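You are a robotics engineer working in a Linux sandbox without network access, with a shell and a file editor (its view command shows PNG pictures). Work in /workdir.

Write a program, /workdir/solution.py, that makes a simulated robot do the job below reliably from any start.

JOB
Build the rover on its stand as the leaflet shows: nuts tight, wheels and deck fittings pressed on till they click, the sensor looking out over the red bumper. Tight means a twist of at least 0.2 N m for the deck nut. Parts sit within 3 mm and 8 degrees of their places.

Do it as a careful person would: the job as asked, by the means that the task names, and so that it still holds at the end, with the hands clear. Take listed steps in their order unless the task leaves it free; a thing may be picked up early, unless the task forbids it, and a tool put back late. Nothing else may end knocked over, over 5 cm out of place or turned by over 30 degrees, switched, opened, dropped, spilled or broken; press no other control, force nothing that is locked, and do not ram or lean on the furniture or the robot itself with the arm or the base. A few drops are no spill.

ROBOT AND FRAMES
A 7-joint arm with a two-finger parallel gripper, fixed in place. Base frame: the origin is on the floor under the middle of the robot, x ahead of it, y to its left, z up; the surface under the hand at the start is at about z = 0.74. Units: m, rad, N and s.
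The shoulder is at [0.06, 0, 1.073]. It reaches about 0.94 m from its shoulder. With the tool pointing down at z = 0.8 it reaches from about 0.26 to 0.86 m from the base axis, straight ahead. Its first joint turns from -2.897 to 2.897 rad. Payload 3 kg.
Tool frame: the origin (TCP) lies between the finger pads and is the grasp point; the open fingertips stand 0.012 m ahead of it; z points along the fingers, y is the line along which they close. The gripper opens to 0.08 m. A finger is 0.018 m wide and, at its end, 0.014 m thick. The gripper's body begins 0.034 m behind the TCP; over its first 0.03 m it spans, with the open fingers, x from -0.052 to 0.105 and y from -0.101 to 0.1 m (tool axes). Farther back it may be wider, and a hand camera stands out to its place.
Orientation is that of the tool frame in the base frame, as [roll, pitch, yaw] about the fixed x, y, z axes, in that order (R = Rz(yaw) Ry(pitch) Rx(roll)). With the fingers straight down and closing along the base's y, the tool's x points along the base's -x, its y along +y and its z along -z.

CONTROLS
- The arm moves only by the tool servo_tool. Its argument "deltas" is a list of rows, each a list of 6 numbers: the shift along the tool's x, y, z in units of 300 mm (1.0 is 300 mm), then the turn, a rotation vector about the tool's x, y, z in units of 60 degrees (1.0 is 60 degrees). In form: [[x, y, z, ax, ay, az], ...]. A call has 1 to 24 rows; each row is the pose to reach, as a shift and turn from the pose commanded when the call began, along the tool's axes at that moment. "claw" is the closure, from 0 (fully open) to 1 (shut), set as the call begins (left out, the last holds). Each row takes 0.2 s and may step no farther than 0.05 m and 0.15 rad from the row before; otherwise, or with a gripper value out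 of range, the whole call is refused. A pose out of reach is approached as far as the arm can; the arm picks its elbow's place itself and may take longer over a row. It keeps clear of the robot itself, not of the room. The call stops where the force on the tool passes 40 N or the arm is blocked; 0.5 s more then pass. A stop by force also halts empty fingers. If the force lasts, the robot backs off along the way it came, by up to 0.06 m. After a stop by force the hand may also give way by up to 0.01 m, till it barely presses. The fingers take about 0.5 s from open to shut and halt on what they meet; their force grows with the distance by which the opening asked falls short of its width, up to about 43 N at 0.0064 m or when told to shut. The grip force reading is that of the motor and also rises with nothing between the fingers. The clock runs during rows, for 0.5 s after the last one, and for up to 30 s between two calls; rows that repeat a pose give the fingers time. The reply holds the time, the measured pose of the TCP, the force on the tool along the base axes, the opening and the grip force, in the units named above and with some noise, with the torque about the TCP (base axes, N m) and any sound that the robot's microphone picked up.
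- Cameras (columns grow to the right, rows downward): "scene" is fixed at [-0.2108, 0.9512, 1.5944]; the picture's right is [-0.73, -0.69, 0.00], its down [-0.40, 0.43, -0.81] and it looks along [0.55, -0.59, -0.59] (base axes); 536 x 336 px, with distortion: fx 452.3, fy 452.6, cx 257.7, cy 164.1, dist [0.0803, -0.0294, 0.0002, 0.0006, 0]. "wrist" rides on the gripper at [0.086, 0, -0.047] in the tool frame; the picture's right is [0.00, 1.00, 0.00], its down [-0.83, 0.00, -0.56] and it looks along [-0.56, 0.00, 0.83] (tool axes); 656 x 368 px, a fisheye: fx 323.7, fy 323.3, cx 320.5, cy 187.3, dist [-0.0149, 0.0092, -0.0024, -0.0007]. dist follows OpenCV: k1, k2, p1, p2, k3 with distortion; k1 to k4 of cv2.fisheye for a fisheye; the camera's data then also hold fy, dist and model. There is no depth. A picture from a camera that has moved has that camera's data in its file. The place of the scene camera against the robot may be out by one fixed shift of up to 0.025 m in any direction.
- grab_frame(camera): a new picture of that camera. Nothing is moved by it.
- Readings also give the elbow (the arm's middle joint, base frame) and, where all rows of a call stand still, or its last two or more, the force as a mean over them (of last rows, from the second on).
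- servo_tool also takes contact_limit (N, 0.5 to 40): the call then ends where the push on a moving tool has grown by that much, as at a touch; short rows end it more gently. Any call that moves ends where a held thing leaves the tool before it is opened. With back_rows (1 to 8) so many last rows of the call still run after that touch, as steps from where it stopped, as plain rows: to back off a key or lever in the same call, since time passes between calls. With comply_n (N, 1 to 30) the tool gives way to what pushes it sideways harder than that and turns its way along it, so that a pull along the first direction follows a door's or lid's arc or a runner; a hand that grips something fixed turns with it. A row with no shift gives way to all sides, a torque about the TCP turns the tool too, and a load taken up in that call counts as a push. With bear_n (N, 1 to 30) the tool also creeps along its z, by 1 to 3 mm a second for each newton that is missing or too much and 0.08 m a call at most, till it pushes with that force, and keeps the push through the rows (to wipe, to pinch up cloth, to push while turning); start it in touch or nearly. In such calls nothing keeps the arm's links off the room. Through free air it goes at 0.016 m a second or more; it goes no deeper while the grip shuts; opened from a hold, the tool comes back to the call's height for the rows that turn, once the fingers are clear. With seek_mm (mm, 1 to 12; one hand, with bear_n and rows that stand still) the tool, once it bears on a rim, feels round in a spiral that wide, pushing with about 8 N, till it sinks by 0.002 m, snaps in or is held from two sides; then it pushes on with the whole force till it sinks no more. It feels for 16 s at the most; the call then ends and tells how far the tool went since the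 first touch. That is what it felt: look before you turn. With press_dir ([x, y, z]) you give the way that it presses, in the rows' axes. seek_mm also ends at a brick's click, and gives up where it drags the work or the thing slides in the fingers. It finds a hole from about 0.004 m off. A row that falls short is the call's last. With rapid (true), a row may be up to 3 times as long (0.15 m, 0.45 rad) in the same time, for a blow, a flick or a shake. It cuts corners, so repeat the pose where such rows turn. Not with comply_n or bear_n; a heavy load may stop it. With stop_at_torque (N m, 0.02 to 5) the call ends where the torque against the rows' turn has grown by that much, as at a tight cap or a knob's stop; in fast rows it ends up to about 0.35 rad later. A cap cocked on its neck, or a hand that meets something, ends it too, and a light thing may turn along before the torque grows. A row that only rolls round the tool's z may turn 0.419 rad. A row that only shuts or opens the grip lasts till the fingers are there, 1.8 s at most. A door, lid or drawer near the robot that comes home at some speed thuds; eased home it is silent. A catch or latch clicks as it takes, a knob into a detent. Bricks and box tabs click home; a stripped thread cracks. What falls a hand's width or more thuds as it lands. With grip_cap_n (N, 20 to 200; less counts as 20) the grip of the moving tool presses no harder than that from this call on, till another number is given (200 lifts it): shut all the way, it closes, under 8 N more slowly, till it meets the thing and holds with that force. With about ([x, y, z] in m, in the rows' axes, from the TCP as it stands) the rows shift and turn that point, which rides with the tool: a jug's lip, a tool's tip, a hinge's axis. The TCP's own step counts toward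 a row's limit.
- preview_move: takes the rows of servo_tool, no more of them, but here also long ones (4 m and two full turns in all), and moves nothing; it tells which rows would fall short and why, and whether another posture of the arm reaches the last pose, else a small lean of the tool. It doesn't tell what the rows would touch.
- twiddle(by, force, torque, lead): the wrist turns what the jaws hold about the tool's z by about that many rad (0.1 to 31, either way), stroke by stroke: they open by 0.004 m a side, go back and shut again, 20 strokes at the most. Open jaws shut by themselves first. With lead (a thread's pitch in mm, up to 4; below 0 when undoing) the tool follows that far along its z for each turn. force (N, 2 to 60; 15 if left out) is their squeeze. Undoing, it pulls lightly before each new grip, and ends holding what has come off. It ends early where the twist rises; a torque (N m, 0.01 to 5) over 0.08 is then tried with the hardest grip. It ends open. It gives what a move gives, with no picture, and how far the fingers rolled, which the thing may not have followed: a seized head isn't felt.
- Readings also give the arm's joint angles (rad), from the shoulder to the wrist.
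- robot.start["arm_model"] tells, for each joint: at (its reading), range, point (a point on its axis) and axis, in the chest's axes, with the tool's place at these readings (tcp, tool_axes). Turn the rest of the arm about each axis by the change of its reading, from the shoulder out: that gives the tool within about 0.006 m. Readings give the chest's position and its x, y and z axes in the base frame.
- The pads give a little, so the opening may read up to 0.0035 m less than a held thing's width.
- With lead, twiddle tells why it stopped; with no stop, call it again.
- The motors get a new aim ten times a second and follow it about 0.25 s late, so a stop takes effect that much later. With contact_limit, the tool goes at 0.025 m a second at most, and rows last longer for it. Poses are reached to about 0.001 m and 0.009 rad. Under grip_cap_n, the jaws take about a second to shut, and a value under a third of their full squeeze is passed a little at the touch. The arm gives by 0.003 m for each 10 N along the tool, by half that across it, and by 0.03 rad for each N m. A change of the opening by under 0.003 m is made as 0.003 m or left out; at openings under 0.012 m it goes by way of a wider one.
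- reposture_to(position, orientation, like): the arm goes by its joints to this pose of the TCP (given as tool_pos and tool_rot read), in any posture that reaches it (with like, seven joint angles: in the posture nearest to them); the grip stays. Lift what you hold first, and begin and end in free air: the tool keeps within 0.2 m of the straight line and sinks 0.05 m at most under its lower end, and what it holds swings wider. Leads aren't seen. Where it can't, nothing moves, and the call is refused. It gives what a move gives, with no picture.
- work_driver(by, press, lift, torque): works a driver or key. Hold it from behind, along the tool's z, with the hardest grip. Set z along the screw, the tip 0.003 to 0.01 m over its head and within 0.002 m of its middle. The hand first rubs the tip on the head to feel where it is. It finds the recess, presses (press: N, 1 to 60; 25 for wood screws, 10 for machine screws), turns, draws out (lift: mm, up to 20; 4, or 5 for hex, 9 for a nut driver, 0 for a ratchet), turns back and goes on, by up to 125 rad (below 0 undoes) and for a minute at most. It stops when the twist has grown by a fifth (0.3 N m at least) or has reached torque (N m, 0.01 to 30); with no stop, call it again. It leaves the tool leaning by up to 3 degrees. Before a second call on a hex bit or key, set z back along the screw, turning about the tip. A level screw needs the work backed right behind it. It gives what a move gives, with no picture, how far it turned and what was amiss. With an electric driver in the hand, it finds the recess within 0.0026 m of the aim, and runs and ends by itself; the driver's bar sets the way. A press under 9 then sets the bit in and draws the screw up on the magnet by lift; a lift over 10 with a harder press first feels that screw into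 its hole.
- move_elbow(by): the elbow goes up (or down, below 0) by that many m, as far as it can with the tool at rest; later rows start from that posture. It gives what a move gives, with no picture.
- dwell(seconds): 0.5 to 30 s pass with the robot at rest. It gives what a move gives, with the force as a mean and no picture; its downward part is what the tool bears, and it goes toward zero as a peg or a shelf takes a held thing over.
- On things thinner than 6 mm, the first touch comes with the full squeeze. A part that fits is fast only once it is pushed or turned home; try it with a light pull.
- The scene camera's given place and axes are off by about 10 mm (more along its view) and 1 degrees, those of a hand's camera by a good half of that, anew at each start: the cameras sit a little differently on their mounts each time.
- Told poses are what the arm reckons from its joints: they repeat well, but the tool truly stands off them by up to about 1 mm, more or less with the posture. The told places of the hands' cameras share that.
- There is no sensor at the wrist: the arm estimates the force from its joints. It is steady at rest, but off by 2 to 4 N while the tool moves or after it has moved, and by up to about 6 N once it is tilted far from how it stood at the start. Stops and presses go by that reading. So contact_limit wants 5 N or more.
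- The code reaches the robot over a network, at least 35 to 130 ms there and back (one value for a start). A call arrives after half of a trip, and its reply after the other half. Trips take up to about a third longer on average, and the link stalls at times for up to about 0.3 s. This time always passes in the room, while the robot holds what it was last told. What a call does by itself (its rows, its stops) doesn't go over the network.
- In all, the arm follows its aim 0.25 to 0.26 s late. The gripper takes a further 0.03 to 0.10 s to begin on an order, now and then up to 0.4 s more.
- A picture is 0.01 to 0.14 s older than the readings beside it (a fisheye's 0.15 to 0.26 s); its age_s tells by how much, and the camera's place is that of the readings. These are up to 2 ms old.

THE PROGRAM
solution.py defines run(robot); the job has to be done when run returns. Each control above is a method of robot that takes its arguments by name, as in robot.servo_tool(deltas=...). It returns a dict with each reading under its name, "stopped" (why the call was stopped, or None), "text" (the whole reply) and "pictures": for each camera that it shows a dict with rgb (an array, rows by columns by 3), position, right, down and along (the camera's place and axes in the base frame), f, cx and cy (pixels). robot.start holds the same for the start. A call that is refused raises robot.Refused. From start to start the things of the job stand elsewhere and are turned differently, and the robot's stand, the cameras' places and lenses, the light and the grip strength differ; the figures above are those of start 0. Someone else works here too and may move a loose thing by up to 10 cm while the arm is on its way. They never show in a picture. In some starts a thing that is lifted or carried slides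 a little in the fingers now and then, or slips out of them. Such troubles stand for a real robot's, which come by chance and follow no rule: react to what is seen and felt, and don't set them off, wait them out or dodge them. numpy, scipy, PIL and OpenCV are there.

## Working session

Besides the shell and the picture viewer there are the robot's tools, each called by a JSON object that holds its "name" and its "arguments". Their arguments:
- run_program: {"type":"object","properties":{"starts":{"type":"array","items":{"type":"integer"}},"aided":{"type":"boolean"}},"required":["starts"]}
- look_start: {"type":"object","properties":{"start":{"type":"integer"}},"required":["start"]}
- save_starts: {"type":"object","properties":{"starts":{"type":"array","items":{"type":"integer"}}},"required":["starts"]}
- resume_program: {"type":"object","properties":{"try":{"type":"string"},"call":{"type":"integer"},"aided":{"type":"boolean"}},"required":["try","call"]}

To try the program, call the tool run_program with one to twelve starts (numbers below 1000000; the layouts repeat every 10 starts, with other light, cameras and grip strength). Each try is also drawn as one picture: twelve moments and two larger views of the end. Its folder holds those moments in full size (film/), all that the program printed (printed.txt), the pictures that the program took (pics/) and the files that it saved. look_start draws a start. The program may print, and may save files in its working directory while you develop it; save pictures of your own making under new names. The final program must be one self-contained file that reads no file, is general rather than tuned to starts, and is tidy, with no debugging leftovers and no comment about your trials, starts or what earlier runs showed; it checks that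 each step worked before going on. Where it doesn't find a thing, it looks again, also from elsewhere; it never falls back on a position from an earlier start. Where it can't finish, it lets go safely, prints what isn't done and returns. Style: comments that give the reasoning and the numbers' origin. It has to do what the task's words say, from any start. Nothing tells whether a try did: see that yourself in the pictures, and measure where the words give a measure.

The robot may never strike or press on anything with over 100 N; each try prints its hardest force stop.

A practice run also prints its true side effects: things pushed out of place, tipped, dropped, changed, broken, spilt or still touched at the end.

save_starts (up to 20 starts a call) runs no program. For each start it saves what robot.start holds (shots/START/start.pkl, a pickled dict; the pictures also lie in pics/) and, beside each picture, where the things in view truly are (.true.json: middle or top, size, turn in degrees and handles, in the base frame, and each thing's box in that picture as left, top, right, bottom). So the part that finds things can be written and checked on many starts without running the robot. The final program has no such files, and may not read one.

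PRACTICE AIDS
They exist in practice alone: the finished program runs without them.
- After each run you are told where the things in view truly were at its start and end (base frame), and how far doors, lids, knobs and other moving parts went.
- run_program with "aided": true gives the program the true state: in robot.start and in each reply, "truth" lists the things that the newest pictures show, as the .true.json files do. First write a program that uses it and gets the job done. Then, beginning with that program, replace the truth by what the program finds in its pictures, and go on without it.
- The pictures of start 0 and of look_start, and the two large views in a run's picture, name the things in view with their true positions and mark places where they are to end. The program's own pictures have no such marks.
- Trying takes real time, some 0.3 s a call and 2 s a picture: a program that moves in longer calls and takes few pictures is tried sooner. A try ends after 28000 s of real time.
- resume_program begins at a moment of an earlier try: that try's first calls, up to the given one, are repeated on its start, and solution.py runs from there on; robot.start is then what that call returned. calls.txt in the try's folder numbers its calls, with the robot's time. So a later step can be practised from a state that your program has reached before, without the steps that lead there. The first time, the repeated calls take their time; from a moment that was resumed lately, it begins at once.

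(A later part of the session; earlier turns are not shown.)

```bash
cd /workdir; ls; wc -l src/*.py; cat dev/build.py; cat src/a_geom.py src/b_solid.py
```

```text
dev
pics
runs
shots
solution.py
src
src_bak1
start0
v
   95 src/a_geom.py
  204 src/b_solid.py
  129 src/c_shapes.py
  203 src/d_picture.py
  212 src/e_find.py
  285 src/f_arm.py
  259 src/g_plan.py
  176 src/h_scene.py
  171 src/i_job.py
  112 src/j_job.py
  118 src/z_dev.py
 1964 total
"""build.py [final] | [state.pkl] [script.py]"""
import sys,glob,re,base64,zlib
a=sys.argv[1:]
final='final' in a
src=''.join(open(f).read() for f in sorted(glob.glob('/workdir/src/[a-%s]_*.py'%('y' if final else 'z'))))
if final:
    src=''.join(l for l in src.splitlines(True) if not l.rstrip().endswith('#D'))
else:
    for x in a:
        if x.endswith('.pkl'): src=src.replace('STATE = None  #STATE','STATE = %r'%base64.b64encode(zlib.compress(open(x,'rb').read())).decode())
        if x.endswith('.py'): src=src.replace('SCRIPT = None  #SCRIPT','SCRIPT = %r'%open(x).read())
compile(src,'solution.py','exec')
open('/workdir/solution.py','w').write(src)
print(len(src.splitlines()),'lines')
import functools
import heapq
import itertools
import time

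import cv2
import numpy as np
from scipy.spatial.transform import Rotation

# ---------------------------------------------------------------------------
# Poses are 4 x 4 matrices.  Lengths are metres, except in the shape tables.
# ---------------------------------------------------------------------------
MM = 0.001
DEG = np.pi / 180
EX, EY, EZ = np.eye(3)


def unit(v):
    v = np.asarray(v, float)
    return v / np.maximum(np.linalg.norm(v, axis=-1, keepdims=True), 1e-12)


def pose(p=(0, 0, 0), R=None):
    T = np.eye(4)
    T[:3, 3] = p
    if R is not None:
        T[:3, :3] = R
    return T


def shift(x=0.0, y=0.0, z=0.0):
    return pose((x, y, z))


def turn(vector):
    return pose(R=cv2.Rodrigues(np.asarray(vector, float))[0])


def rot_x(a):
    return turn(a * EX)


def rot_y(a):
    return turn(a * EY)


def rot_z(a):
    return turn(a * EZ)


def inv(T):
    return pose(-T[:3, :3].T @ T[:3, 3], T[:3, :3].T)


def apply(T, points):
    return np.asarray(points, float) @ T[:3, :3].T + T[:3, 3]


def moved(T, offset):
    """T displaced along the base axes."""
    return pose(T[:3, 3] + offset, T[:3, :3])


def rotvec(T):
    return Rotation.from_matrix(T[:3, :3]).as_rotvec()


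def gap(A, B):
    """Distance and angle between two poses."""
    D = inv(A) @ B
    return np.linalg.norm(D[:3, 3]), np.linalg.norm(rotvec(D))


def blend(A, B, t):
    D = inv(A) @ B
    return A @ pose(t * D[:3, 3]) @ turn(t * rotvec(D))


def heading(v):
    return np.arctan2(v[1], v[0])


def level(a):
    return np.array([np.cos(a), np.sin(a), 0.0])


def wrap(a):
    return (a + np.pi) % (2 * np.pi) - np.pi


def frame(z, x, p=(0, 0, 0)):
    """The pose with this z axis whose x axis is as near to x as it can be."""
    z = unit(z)
    x = unit(x - z * (z @ x))
    return pose(p, np.stack([x, np.cross(z, x), z], 1))


# ---------------------------------------------------------------------------
# Solids.  Every thing is a few boxes, rods and balls.  The same shapes serve
# to predict edges in a picture and to keep the hand clear.
# ---------------------------------------------------------------------------
TABLE_Z = 0.7405

# Colours (R, G, B) of upward faces in a picture scaled so that the table is 1, 1, 1.
PAINT = {
    "table": (1.0, 1.0, 1.0),
    "blue": (0.25, 0.5, 1.05),
    "orange": (1.55, 0.66, 0.17),
    "red": (1.4, 0.25, 0.22),
    "yellow": (1.5, 1.15, 0.2),
    "brass": (1.15, 0.78, 0.12),
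    "green": (0.2, 0.75, 0.28),
    "wood": (1.3, 1.0, 0.6),
    "black": (0.3, 0.3, 0.3),
    "white": (1.4, 1.4, 1.38),
    "label": (1.4, 1.4, 1.38),
    "steel": (1.2, 1.2, 1.2),
    "paper": (1.5, 1.5, 1.45),
    "hole": (0.3, 0.3, 0.3),
    "hand": (0.5, 0.5, 0.5),
}
COLOUR = {name: i for i, name in enumerate(PAINT)}
RGB = np.array(list(PAINT.values()))


class Solid:
    def __init__(self, kind, colour, T, half, bevel=0.0):
        self.kind, self.colour, self.T = kind, COLOUR[colour], T
        self.half, self.bevel = np.asarray(half, float), bevel
        self.radius = np.linalg.norm(self.half)
        self.points = self.skin(np.clip(self.radius / 4, 3 * MM, 10 * MM))

    def distance(self, p):
        """Signed distance of points given in the solid's own frame."""
        if self.kind == "ball":
            return np.linalg.norm(p, axis=-1) - self.half[0]
        if self.kind == "rod":
            q = np.stack([np.hypot(p[..., 0], p[..., 1]), np.abs(p[..., 2])], -1) - self.half[1:]
        else:
            q = np.abs(p) - self.half
        return np.linalg.norm(np.maximum(q, 0), axis=-1) + np.minimum(q.max(-1), 0)

    def hit(self, o, d):
        """Depth (inf for a miss) and normal where the rays from o along d enter."""
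        d = np.where(np.abs(d) < 1e-9, 1e-9, d)
        t0, t1 = (-self.half - o) / d, (self.half - o) / d
        near, far = np.minimum(t0, t1), np.maximum(t0, t1)
        normal = -np.sign(d) * np.eye(3)[near.argmax(1)]
        near, far = near.max(1), far.min(1)
        if self.kind != "box":
            round_axes = np.array([1, 1, self.kind == "ball"])
            e, c = d * round_axes, o * round_axes
            a, b = (e * e).sum(1), e @ c
            root = b * b - a * (c @ c - self.half[0] ** 2)
            width = np.sqrt(np.maximum(root, 0))
            enter, leave = (-b - width) / a, (-b + width) / a
            side = enter >= near
            normal[side] = (c + e[side] * enter[side, None]) / self.half[0]
            near, far = np.maximum(near, enter), np.where(root > 0, np.minimum(far, leave), -1)
        return np.where((near < far) & (near > 0), near, np.inf), normal

    def edges(self, step):
        """Points along the fixed edges, with the normals of the two faces that meet there."""
        rows = [np.zeros((0, 9))]
        if self.kind == "box":
            for a, s, t in itertools.product(range(3), (-1, 1), (-1, 1)):
                along, n1, n2 = np.roll(np.eye(3), -a, 0) * [[1], [s], [t]]
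                u = spread(self.half[a] - self.bevel, step)
                p = (n1 + n2) * self.half + np.outer(u, along)
                rows.append(np.hstack([p, np.tile(np.r_[n1, n2], (len(p), 1))]))
        elif self.kind == "rod":
            out = ring(max(12, int(2 * np.pi * self.half[0] / step)))
            for s in (-1, 1):
                rows.append(np.hstack([(out + s * EZ) * self.half, out, np.tile(s * EZ, (len(out), 1))]))
        return np.vstack(rows)

    def limb(self, eye, step):
        """Points and tangents where the round surface turns away from the eye."""
        r = self.half[0]
        if self.kind == "ball":
            F = frame(eye, np.array([0.6, 0.48, 0.64]))[:3, :3]
            out = ring(int(2 * np.pi * r / step))
            return r * out @ F.T, np.cross(EZ, out) @ F.T
        reach = np.hypot(eye[0], eye[1])
        if self.kind == "box" or reach <= r:
            return np.zeros((0, 3)), np.zeros((0, 3))
        u = np.outer(spread(self.half[2] - self.bevel, step), EZ)
        p = np.vstack([r * level(heading(eye) + s * np.arccos(r / reach)) + u for s in (-1, 1)])
        return p, np.tile(EZ, (len(p), 1))

    def skin(self, step):
        """Points all over the surface, corners included."""
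        if self.kind == "box":
            axes = [np.linspace(-h, h, int(2 * h / step) + 2) for h in self.half]
            p = np.stack(np.meshgrid(*axes), -1).reshape(-1, 3)
            return p[(np.abs(p) > self.half - 1e-9).any(1)]
        r, h = self.half[1:]
        out = ring(max(8, int(2 * np.pi * r / step)))
        if self.kind == "ball":
            return np.vstack([r * (out * np.cos(a) + EZ * np.sin(a)) for a in np.linspace(-1.4, 1.4, 7)])
        side = [r * out + z * EZ for z in np.linspace(-h, h, int(2 * h / step) + 2)]
        ends = [k * ring(max(3, int(2 * np.pi * k / step))) + z * EZ
                for k in np.arange(r - step, 0, -step) for z in (-h, h)]
        return np.vstack(side + ends)


def spread(half, step):
    n = int(2 * half / step + 0.3)
    return (np.arange(n) - (n - 1) / 2) * step


def ring(n):
    a = np.arange(n) * 2 * np.pi / n
    return np.stack([np.cos(a), np.sin(a), 0 * a], 1)


def box(colour, x, y, z, bevel=0.0):
    """Each extent is (from, to) in mm, or one number for -it to +it."""
    low, high = np.array([sorted(e) if np.ndim(e) else (-e, e) for e in (x, y, z)]).T * MM
    return Solid("box", colour, pose((low + high) / 2), (high - low) / 2, bevel * MM)


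def rod(colour, radius, axis, span, at=(0, 0, 0), bevel=0.0):
    middle = (np.array(at) + np.mean(span) * axis) * MM
    half = np.array([radius, radius, np.ptp(span) / 2]) * MM
    return Solid("rod", colour, frame(axis, np.roll(axis, 1), middle), half, bevel * MM)


def ball(colour, radius, at):
    return Solid("ball", colour, pose(np.array(at) * MM), [radius * MM] * 3)


class Shape:
    def __init__(self, *solids):
        self.solids = solids
        self.points = np.vstack([apply(s.T, s.skin(3.5 * MM if s.radius < 0.15 else 10 * MM)) for s in solids])
        low, high = self.points.min(0), self.points.max(0)
        self.middle = (low + high) / 2
        self.radius = np.linalg.norm(self.points - self.middle, axis=1).max()
        self.step = np.clip(self.radius / 20, 1.2 * MM, 3 * MM)
        self.edges = [s.edges(self.step) for s in solids]

    def outline(self, eye):
        """Edge points that face the eye: sharp corner, rounded place, tangent, solid's number."""
        rows = []
        for i, (solid, edges) in enumerate(zip(self.solids, self.edges)):
            e = apply(inv(solid.T), eye)
            p, n1, n2 = np.split(edges, 3, 1)
            f1, f2 = (n1 * (e - p)).sum(1, keepdims=True), (n2 * (e - p)).sum(1, keepdims=True)
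            # On a rounded edge the outline lies where the normal is square to the view.
            m = unit(np.where(f1 * f2 < 0, n1 * np.abs(f2) + n2 * np.abs(f1), n1 + n2))
            keep = np.maximum(f1, f2)[:, 0] > 0
            limb, along = solid.limb(e, self.step)
            sharp = np.vstack([p[keep], limb])
            true = np.vstack([(p + solid.bevel * (m - n1 - n2))[keep], limb])
            along = np.vstack([np.cross(n1, n2)[keep], along]) @ solid.T[:3, :3].T
            rows.append(np.c_[apply(solid.T, sharp), apply(solid.T, true), along, np.full(len(sharp), i)])
        rows = np.vstack(rows)
        return rows[:, 0:3], rows[:, 3:6], rows[:, 6:9], rows[:, 9].astype(int)


class Body:
    """A shape at a pose in the base frame."""

    def __init__(self, shape, T):
        self.shape, self.T = shape, T

    @property
    def middle(self):
        return apply(self.T, self.shape.middle)

    def distance(self, points):
        p = apply(inv(self.T), points)
        return np.min([s.distance(apply(inv(s.T), p)) for s in self.shape.solids], 0)


def cast(bodies, eye, rays):
    """First hit of each ray: depth, colour, normal, and the numbers of the body and its solid."""
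    n = len(rays)
    depth = np.where(rays[:, 2] < 0, (TABLE_Z - 0.005 - eye[2]) / np.minimum(rays[:, 2], -1e-6), 9.0)
    colour, normal, owner = np.zeros(n, int), np.tile(EZ, (n, 1)), np.full((n, 2), -1)

    def passing(middle, radius):
        v = middle - eye
        return np.flatnonzero(rays @ v > np.sqrt(max(v @ v - radius ** 2, 0)) - 1e-9 - (v @ v < radius ** 2))

    for b, body in enumerate(bodies):
        if not len(passing(body.middle, body.shape.radius)):
            continue
        for s, solid in enumerate(body.shape.solids):
            T = body.T @ solid.T
            i = passing(T[:3, 3], solid.radius)
            if len(i):
                t, face = solid.hit((eye - T[:3, 3]) @ T[:3, :3], rays[i] @ T[:3, :3])
                first = t < depth[i]
                i = i[first]
                depth[i], colour[i], owner[i] = t[first], solid.colour, (b, s)
                normal[i] = face[first] @ T[:3, :3].T
    return depth, colour, normal, owner
```

```bash
cd /workdir; cat src/c_shapes.py src/d_picture.py
```

```text
def pocket(x, y, a, b):
    """Walls 3 mm thick and 6 mm high round a floor of 2a by 2b."""
    return [box("blue", (x - a - 3.1, x + a + 3.1), (y + s * b, y + s * (b + 3.1)), (0, 6.1)) for s in (-1, 1)] + \
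           [box("blue", (x + s * a, x + s * (a + 3.1)), (y - b, y + b), (0, 6.1)) for s in (-1, 1)]


CORNERS = list(itertools.product((1, -1), (1, -1)))
CHASSIS = Shape(
    box("blue", 83.9, 52.8, (-4, 0)),
    box("red", (77, 84), 45, (0, 14.2), 1),
    *pocket(0, 0, 29.35, 17.35),
    *[wall for sx, sy in CORNERS for wall in pocket(39 * sx, 40 * sy, 31.35, 9.85)],
    *[rod("blue", 2.7, EZ, (0, 22), (52 * s, 0, 0)) for s in (1, -1)],
    *[rod("steel", 3.1, EZ, (22, 39.6), (52 * s, 0, 0), 2) for s in (1, -1)],
    box("wood", 92, 45, (-9, -4)),
    box("wood", 18, 60, (-9, -4)),
    *[box("wood", (85 * s, 92 * s), 30, (-4, 1.8)) for s in (1, -1)],
    *[box("wood", 18, (54 * s, 60 * s), (-4, 1.8)) for s in (1, -1)])
STAND = Shape(box("wood", 70, 30, (-54, -9)))
DECK = Shape(
    box("orange", (-84, 108), 50, (0, 4)),
    box("black", 12.1, 15.1, (4, 20), 1),
    *[rod("hole", 3.5, EZ, (-0.02, 4.02), (52 * s, 0, 0)) for s in (1, -1)],
    *[rod("orange", 3.1, EZ, (4, 11.5), (95, 38 * s, 0)) for s in (1, -1)],
    box("orange", (91.5, 98.5), 5, (4, 12.5)))
PACK = Shape(box("black", 28.9, 16.9, 9.5, 1.5), box("label", 20, 13, (9.4, 9.52)))
MOTOR = Shape(
    box("yellow", (-31, 7.5), 9.4, 11, 1),
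    box("steel", (7.5, 26.5), 8.5, 11, 3),
    box("black", (26.5, 30.7), 7.6, 9.3, 1),
    rod("white", 3.9, EY, (9.4, 15.4), (-19.5, 0, 0)),
    rod("white", 2.8, EY, (15.4, 25.4), (-19.5, 0, 0), 0.5))
SPACER = Shape(rod("white", 7.4, EZ, (-11, 11)), rod("hole", 3.2, EZ, (-11.02, 11.02)))
NUT = Shape(rod("brass", 12.75, EZ, (-7, 7)), rod("hole", 3, EZ, (-7.02, 7.02)))
WHEEL = Shape(
    rod("black", 27.9, EZ, (-10, 10), bevel=3),
    rod("white", 20.5, EZ, (-10.02, 10.02)),
    rod("hole", 2.8, EZ, (-10.04, 0)),
    rod("red", 4.4, EZ, (0, 10.5)))
# One wheel's half of a cradle: the board and two chocks.
CRADLE = Shape(box("wood", 50, 20, (0, 5)), *[box("wood", (17 * s, 23 * s), 20, (5, 10)) for s in (1, -1)])
CONTROL = Shape(box("green", 21.8, 27.8, 11, 1.5), box("label", 18, 24, (10.9, 11.02)))
BEACON = Shape(rod("black", 8, EZ, (0, 9.2)), rod("red", 7.9, EZ, (9.2, 16)), ball("red", 7.88, (0, 0, 16)))
SENSOR = Shape(
    box("white", 10, 11, (0, 26), 0.5),
    box("white", (-9.2, 2), 23, (26, 46), 1.5),
    *[rod("steel", 7, EX, (2, 12), (0, 12 * s, 36)) for s in (1, -1)])
LEAFLET_WIDTH = 0.43
LEAFLET = Shape(box("paper", (-310, 0), 220, (-3, 0)))

# The hand in the tool frame: its tapering bar, the box opposite the camera, the camera, the wrist.
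PALM = Shape(
    box("hand", 20, 101, (-60, -34)),
    box("hand", 26, 102, (-85, -55)),
    box("hand", 32, 102, (-145, -80)),
    box("hand", (-52, -20), 20, (-82, -45)),
    box("hand", (20, 105), 22, (-90, -58)),
    box("hand", (72, 97), 22, (-60, -52)),
    box("hand", (72, 88), 22, (-52, -45)),
    box("hand", 48, 48, (-230, -110)))
# One finger, with its pad at y = 0.
FINGER = Shape(
    box("hand", 9, (0, 14.2), (-7, 12)),
    box("hand", 9.5, (2, 18), (-13, -7)),
    box("hand", 10, (5, 22.5), (-19, -13)),
    box("hand", 10.5, (9, 26), (-36, -19)))


def fingers(tool, opening):
    return [Body(FINGER, tool @ rot_z(a) @ shift(y=opening / 2)) for a in (0, np.pi)]


def resting(shape, T):
    """The shape turned as by T, lying on the table with its middle over the origin."""
    return moved(T, np.r_[-apply(T, shape.middle)[:2], TABLE_Z - apply(T, shape.points)[:, 2].min()])


class Kind:
    """What the parts of one kind have in common.

    key    the colour by which to spot one.
    ups    its own axes that may point up when it lies on the table; the first `usual` of
           them are how it is laid out, the others how it may lie after a fall.
    grips  (point in mm, closing axis, width in mm), the best first.
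    fold   in how many turns about its z it looks alike; 0 for a round part.
    rise   how many mm above the grip's point to hold it, so that the fingertips clear its seat."""

    def __init__(self, name, count, shape, key, ups, usual, grips, fold, rise=0):
        self.name, self.count, self.shape, self.key = name, count, shape, COLOUR[key]
        self.fold, self.rise = fold, rise * MM
        # The turns that leave it as it was; a nut and a spacer go on either way up.
        self.alike = np.array([rot_z(a * DEG) @ rot_x(b) for a in range(0, 360, 360 // (fold or 24))
                               for b in ((0, np.pi) if name in ("nut", "spacer") else (0,))])
        self.flips = [np.eye(4)]  # the turns after which it looks much the same from afar
        self.grips = [(np.array(point) * MM, axis, width * MM) for point, axis, width in grips]
        self.rests = [resting(shape, inv(frame(up, EX if abs(up[0]) < 0.5 else EZ))) for up in ups]
        self.laid, self.fallen = self.rests[:usual], self.rests[usual:]


# Laid face down, the sensor rests on its eyes and its foot, 4 degrees off level.
FACE_DOWN = np.array([-np.cos(4 * DEG), 0, np.sin(4 * DEG)])
KINDS = {k.name: k for k in (
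    Kind("deck", 1, DECK, "orange", [EZ], 1, [((0, 0, 19), EY, 30), ((0, 0, 19), EX, 24)], 1),
    Kind("wheel", 4, WHEEL, "black", [EZ, EY, -EZ], 0, [((0, 0, 0), EY, 56), ((0, 0, 0), EZ, 20)], 0, 7),
    Kind("control unit", 1, CONTROL, "green", [EZ, -EZ, EX, EY], 1, [((0, 0, 0), EX, 44), ((0, 0, 0), EY, 56)], 2, 4),
    Kind("power pack", 1, PACK, "black", [EZ, -EZ, EY, EX], 1, [((0, 0, 0), EY, 34), ((0, 0, 0), EX, 58)], 2, 11),
    Kind("motor", 4, MOTOR, "yellow", [EZ, -EZ, EY, EX], 2,
         [((-2.5, 0, 0), EY, 19), ((-2.5, 0, 0), EZ, 22), ((0, 0, 0), EX, 62)], 1, 11),
    Kind("nut", 2, NUT, "yellow", [EZ, EY], 1, [((0, 0, 0), EY, 25.5)], 0, 7.5),
    Kind("beacon", 2, BEACON, "red", [EY, EZ], 1, [((0, 0, 11), EY, 16), ((0, 0, 12), EZ, 24)], 0, 4),
    Kind("sensor", 1, SENSOR, "white", [FACE_DOWN, EZ, EX, -EZ], 1, [((-2, 0, 36), EY, 46), ((0, 0, 12), EY, 22)], 1, 4),
    Kind("spacer", 2, SPACER, "white", [EZ, EY], 1, [((0, 0, 0), EY, 14.8)], 0, 6))}
KINDS["wheel"].laid = [moved(KINDS["wheel"].rests[1], 5 * MM * EZ)]  # it stands on the board of its cradle
KINDS["wheel"].flips.append(rot_x(np.pi))
KINDS["motor"].flips.append(rot_x(np.pi))
ROVER = Kind("chassis", 1, CHASSIS, "blue", [EZ], 1, [], 1)
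ROVER.rests[0][2, 3] += 45 * MM  # the stand's pedestal


class Part(Body):
    def __init__(self, kind, T):
        super().__init__(kind.shape, T)
        self.kind, self.fitted = kind, False
        self.share = self.score = 0.0  # how well its edges were met, and how well it matched in all
        self.vouched = False  # whether it was seen from several sides after a trouble
        self.cleared = None  # the pose in which it was found to stay within reach as the rover grows
        self.failed = []  # the tool's poses in which taking it went wrong


# ---------------------------------------------------------------------------
# Pictures, and fitting the shapes' edges to them
# ---------------------------------------------------------------------------
# Rows: brightness (played down, since shadows change it), red-green, yellow-blue.
OPPONENT = np.array([[0.33, 0.33, 0.33], [0.7, -0.7, 0.0], [0.4, 0.4, -0.8]], np.float32)


class Picture:
    def __init__(self, data, mount=np.eye(4), hand=()):
        self.focal = np.array([data["f"], data["fy"]])
        self.centre = np.array([data["cx"], data["cy"]])
        self.dist, self.fisheye = np.array(data["dist"], float), data["model"] == "fisheye"
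        self.told = frame(data["along"], data["right"], data["position"])
        self.T, self.hand = self.told @ mount, list(hand)
        rgb = data["rgb"].astype(np.float32)
        self.size = np.array(rgb.shape[1::-1])
        # The grey table fills most of any picture: its colour gives the cast and the exposure.
        sample = rgb[::4, ::4].reshape(-1, 3)
        grey = (np.ptp(sample, axis=1) < 0.3 * sample.max(1)) & (sample.max(1) > 45)
        self.rgb = rgb / np.median(sample[grey] if grey.any() else sample + 1, 0).astype(np.float32)
        self.channels = self.rgb @ OPPONENT.T

    def labels(self):
        return paints(self)

    @property
    def eye(self):
        return self.T[:3, 3]

    def project(self, points):
        p = (points - self.eye) @ self.T[:3, :3]
        r, k = np.maximum(np.hypot(p[..., 0], p[..., 1]), 1e-9), self.dist
        if self.fisheye:
            a = np.minimum(np.arctan2(r, p[..., 2]), 1.4)
            a = a * np.polyval([k[3], k[2], k[1], k[0], 1], a * a)
        else:
            a = np.minimum(r / np.maximum(p[..., 2], 1e-6), 1.3)
            a = a * np.polyval([k[4], k[1], k[0], 1], a * a)
        return self.centre + self.focal * p[..., :2] * (a / r)[..., None]

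    def rays(self, pixels):
        n = ((np.asarray(pixels, float) - self.centre) / self.focal).reshape(-1, 1, 2)
        undo = cv2.fisheye.undistortPoints if self.fisheye else cv2.undistortPoints
        n = undo(n, np.eye(3), self.dist).reshape(-1, 2)
        return unit(np.c_[n, np.ones(len(n))] @ self.T[:3, :3].T)

    def on_plane(self, pixels, z):
        d = self.rays(pixels)
        return self.eye + d * ((z - self.eye[2]) / np.minimum(d[:, 2:], -0.05))

    def inside(self, pixels, border=4):
        # The fisheye's image circle ends 1.08 rad off its axis.
        lit = np.linalg.norm((pixels - self.centre) / self.focal, axis=-1) < 1.03
        return lit & (pixels >= border).all(-1) & (pixels < self.size - 1 - border).all(-1)


def sample(image, pixels):
    flat = pixels.reshape(-1, 2).astype(np.float32)
    grid = np.resize(flat, (len(flat) // 512 + 1, 512, 2))
    values = cv2.remap(image, grid, None, cv2.INTER_LINEAR, borderMode=cv2.BORDER_REPLICATE)
    return values.reshape(-1, *image.shape[2:])[:len(flat)].reshape(pixels.shape[:-1] + image.shape[2:])


class Edges:
    """The edges of one body that a picture should show, with the change of colour across each."""

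    def __init__(self, picture, body, others):
        self.picture, self.body = picture, body
        sharp, true, along, solid = body.shape.outline(apply(inv(body.T), picture.eye))
        points, along = apply(body.T, sharp), along @ body.T[:3, :3].T
        pixels = picture.project(points)
        tangent = picture.project(points + MM * along) - pixels
        length = np.linalg.norm(tangent, axis=1)
        span = np.linalg.norm(points - picture.eye, axis=1)
        keep = picture.inside(pixels) & (length * span > 0.3 * MM * picture.focal[0])
        self.points, self.solid = true[keep], solid[keep]
        self.normal = unit(tangent[keep]) @ [[0, 1], [-1, 0]]
        self.change, self.weight, self.colours = np.zeros((0, 3)), np.zeros(0), np.zeros((0, 2), int)
        if not keep.any():
            return
        # Rays close by and a blur's width off, on both sides, tell what meets at the edge.
        probes = pixels[keep] + np.array([-2.6, -0.4, 0.4, 2.6])[:, None, None] * self.normal
        hits = cast([body] + list(others) + picture.hand, picture.eye, picture.rays(probes))
        depth, colour, normal, owner = (h.reshape(4, keep.sum(), *h.shape[1:]) for h in hits)
        own = ((owner[1:3, :, 0] == 0) & (owner[1:3, :, 1] == self.solid)).any(0)
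        seen = own & (depth[1:3].min(0) > span[keep] - 2 * MM) & (colour != COLOUR["hand"]).all(0)
        # Upright faces get less light, and so does what lies behind an edge.
        shade = 0.72 + 0.28 * normal[..., 2]
        shade *= np.where(depth > span[keep] + 3.5 * MM, np.where(colour == 0, 0.92, 0.72), 1)
        expected = RGB[colour] * shade[..., None] @ OPPONENT.T
        change = expected[2] - expected[1]
        size = np.linalg.norm(change, axis=1)
        crowd = np.linalg.norm(expected[[0, 3]] - expected[[1, 2]], axis=2).sum(0)
        weight = np.minimum(size / 0.4, 1) / (1 + (3 * crowd / (size + 1e-6)) ** 2)
        weight *= np.minimum(length[keep] * body.shape.step / MM / 3, 1)  # points 3 px apart count fully
        seen &= (size > 0.08) & (weight > 0.03)
        self.points, self.solid, self.normal = self.points[seen], self.solid[seen], self.normal[seen]
        self.change, self.weight, self.colours = unit(change[seen]), weight[seen], colour[1:3].T[seen]

    def pixels(self):
        return self.picture.project(apply(self.body.T, self.points))

    def search(self, reach):
        """Find each edge within reach (px) of where it is expected."""
        steps = np.arange(-2 * int(reach + 2.5), 2 * int(reach + 2.5) + 1) / 2
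        start = self.pixels()
        line = start[:, None] + steps[:, None] * self.normal[:, None]
        side = (self.normal @ [[0, 1], [-1, 0]])[:, None]
        profile = sum(sample(self.picture.channels, line + k * side) for k in (-1, 0, 1)) / 3
        value = np.einsum("nsc,nc->ns", profile, self.change)
        slope = (value[:, 3:-1] - value[:, 1:-3] + value[:, 4:] - value[:, :-4]) / 3
        left, peak, right, at = slope[:, :-2], slope[:, 1:-1], slope[:, 2:], steps[3:-3]
        merit = np.where((peak >= left) & (peak > right), peak, 0) * np.exp(-(at / reach) ** 2)
        i, j = np.arange(len(merit)), merit.argmax(1)
        left, peak, right = left[i, j], peak[i, j], right[i, j]
        offset = at[j] + np.clip(0.25 * (right - left) / np.maximum(2 * peak - left - right, 1e-6), -0.5, 0.5)
        self.found = start + offset[:, None] * self.normal
        # The grain makes slopes of about 0.01 a pixel.
        self.strength = np.clip((peak - 0.012) / 0.04, 0, 1) * (merit[i, j] > 0)

    def misfit(self):
        return ((self.found - self.pixels()) * self.normal).sum(1)

    def jacobian(self, T):
        """Pixels along the normal for a twist of the body, given in the frame T."""
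        points = apply(self.body.T, self.points)
        shifted = self.picture.project(points + 1e-5 * T[:3, :3].T[:, None]) - self.picture.project(points)
        slope = (shifted * self.normal).sum(2).T / 1e-5
        return np.hstack([slope, np.cross(apply(inv(T), points), slope)])


def twist(x):
    return pose(x[:3]) @ turn(x[3:])


def agreement(edges):
    """The share of the expected edges that the pictures show in place, and their total weight."""
    total = sum(e.weight.sum() for e in edges)
    met = sum((e.weight * e.strength * np.exp(-(e.misfit() / 1.3) ** 2)).sum() for e in edges)
    return met / max(total, 1e-6), total


def fit(body, pictures, others, slack, axes=None, reaches=(6, 4, 3, 2, 2)):
    """Move the body so that its edges meet those of the pictures.

    slack holds how far it may be expected to shift along and turn about the three
    axes (default: the base's), about its middle.  Returns the agreement and its weight."""
    home = body.T
    F = pose(body.middle, None if axes is None else axes[:3, :3])
    x = np.zeros(6)
    for k, reach in enumerate(reaches):
        if k in (0, len(reaches) - 3):
            edges = [e for e in (Edges(p, body, others) for p in pictures) if len(e.points)]
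        for e in edges:
            e.search(reach)
        for _ in range(3):
            H = np.diag(1 / np.maximum(slack, 1e-7) ** 2)
            g = -H @ x
            for e in edges:
                r, J = e.misfit(), e.jacobian(moved(F, F[:3, :3] @ x[:3]))
                w = e.weight * e.strength / (1 + (r / (0.3 * reach)) ** 2) ** 2
                H, g = H + J.T @ (w[:, None] * J), g + J.T @ (w * r)
            x = x + np.linalg.solve(H, g)
            body.T = F @ twist(x) @ inv(F) @ home
    return agreement(edges)


def calibrate(bodies, pictures, others, mount):
    """Fit the bodies, which stand level, and the camera's mount together.  Returns the mount.

    The told place of the camera is off by about 6 mm and 0.6 degrees, always alike.  Each
    picture is also off by a little of its own, since the arm's readings are not exact."""
    nb = 6 * len(bodies)
    slack = np.r_[[8 * MM] * 3, [1 * DEG] * 3,
                  np.tile([1, 1, 1, 1e-5, 1e-5, 1], len(bodies)),
                  np.tile([0.15 * MM] * 3 + [0.03 * DEG] * 3, len(pictures))]
    x = np.r_[mount[:3, 3], rotvec(mount), np.zeros(len(slack) - 6)]
    homes = [b.T for b in bodies]
    for reach in (14, 10, 7, 5, 3, 2, 2):
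        edges = [(i, j, Edges(p, b, [o for o in bodies + others if o is not b]))
                 for i, b in enumerate(bodies) for j, p in enumerate(pictures)]
        edges = [item for item in edges if len(item[2].points)]
        for _, _, e in edges:
            e.search(reach)
        for _ in range(3):
            H = np.diag(1 / slack ** 2)
            g = -H @ x
            for i, j, e in edges:
                r, camera = e.misfit(), -e.jacobian(e.picture.T)
                J = np.hstack([camera, e.jacobian(pose(e.body.T[:3, 3])), camera])
                k = np.r_[0:6, 6 + 6 * i:12 + 6 * i, 6 + nb + 6 * j:12 + nb + 6 * j]
                w = e.weight * e.strength / (1 + (r / (0.3 * reach)) ** 2) ** 2
                H[np.ix_(k, k)] += J.T @ (w[:, None] * J)
                g[k] += J.T @ (w * r)
            x = x + np.linalg.solve(H, g)
            for body, home, d in zip(bodies, homes, x[6:6 + nb].reshape(-1, 6)):
                body.T = pose(home[:3, 3] + d[:3], turn(d[3:])[:3, :3] @ home[:3, :3])
            for picture, d in zip(pictures, x[6 + nb:].reshape(-1, 6)):
                picture.T = picture.told @ twist(x[:6]) @ twist(d)
    return twist(x[:6]), agreement([e for i, _, e in edges if i == 0])[0]
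```

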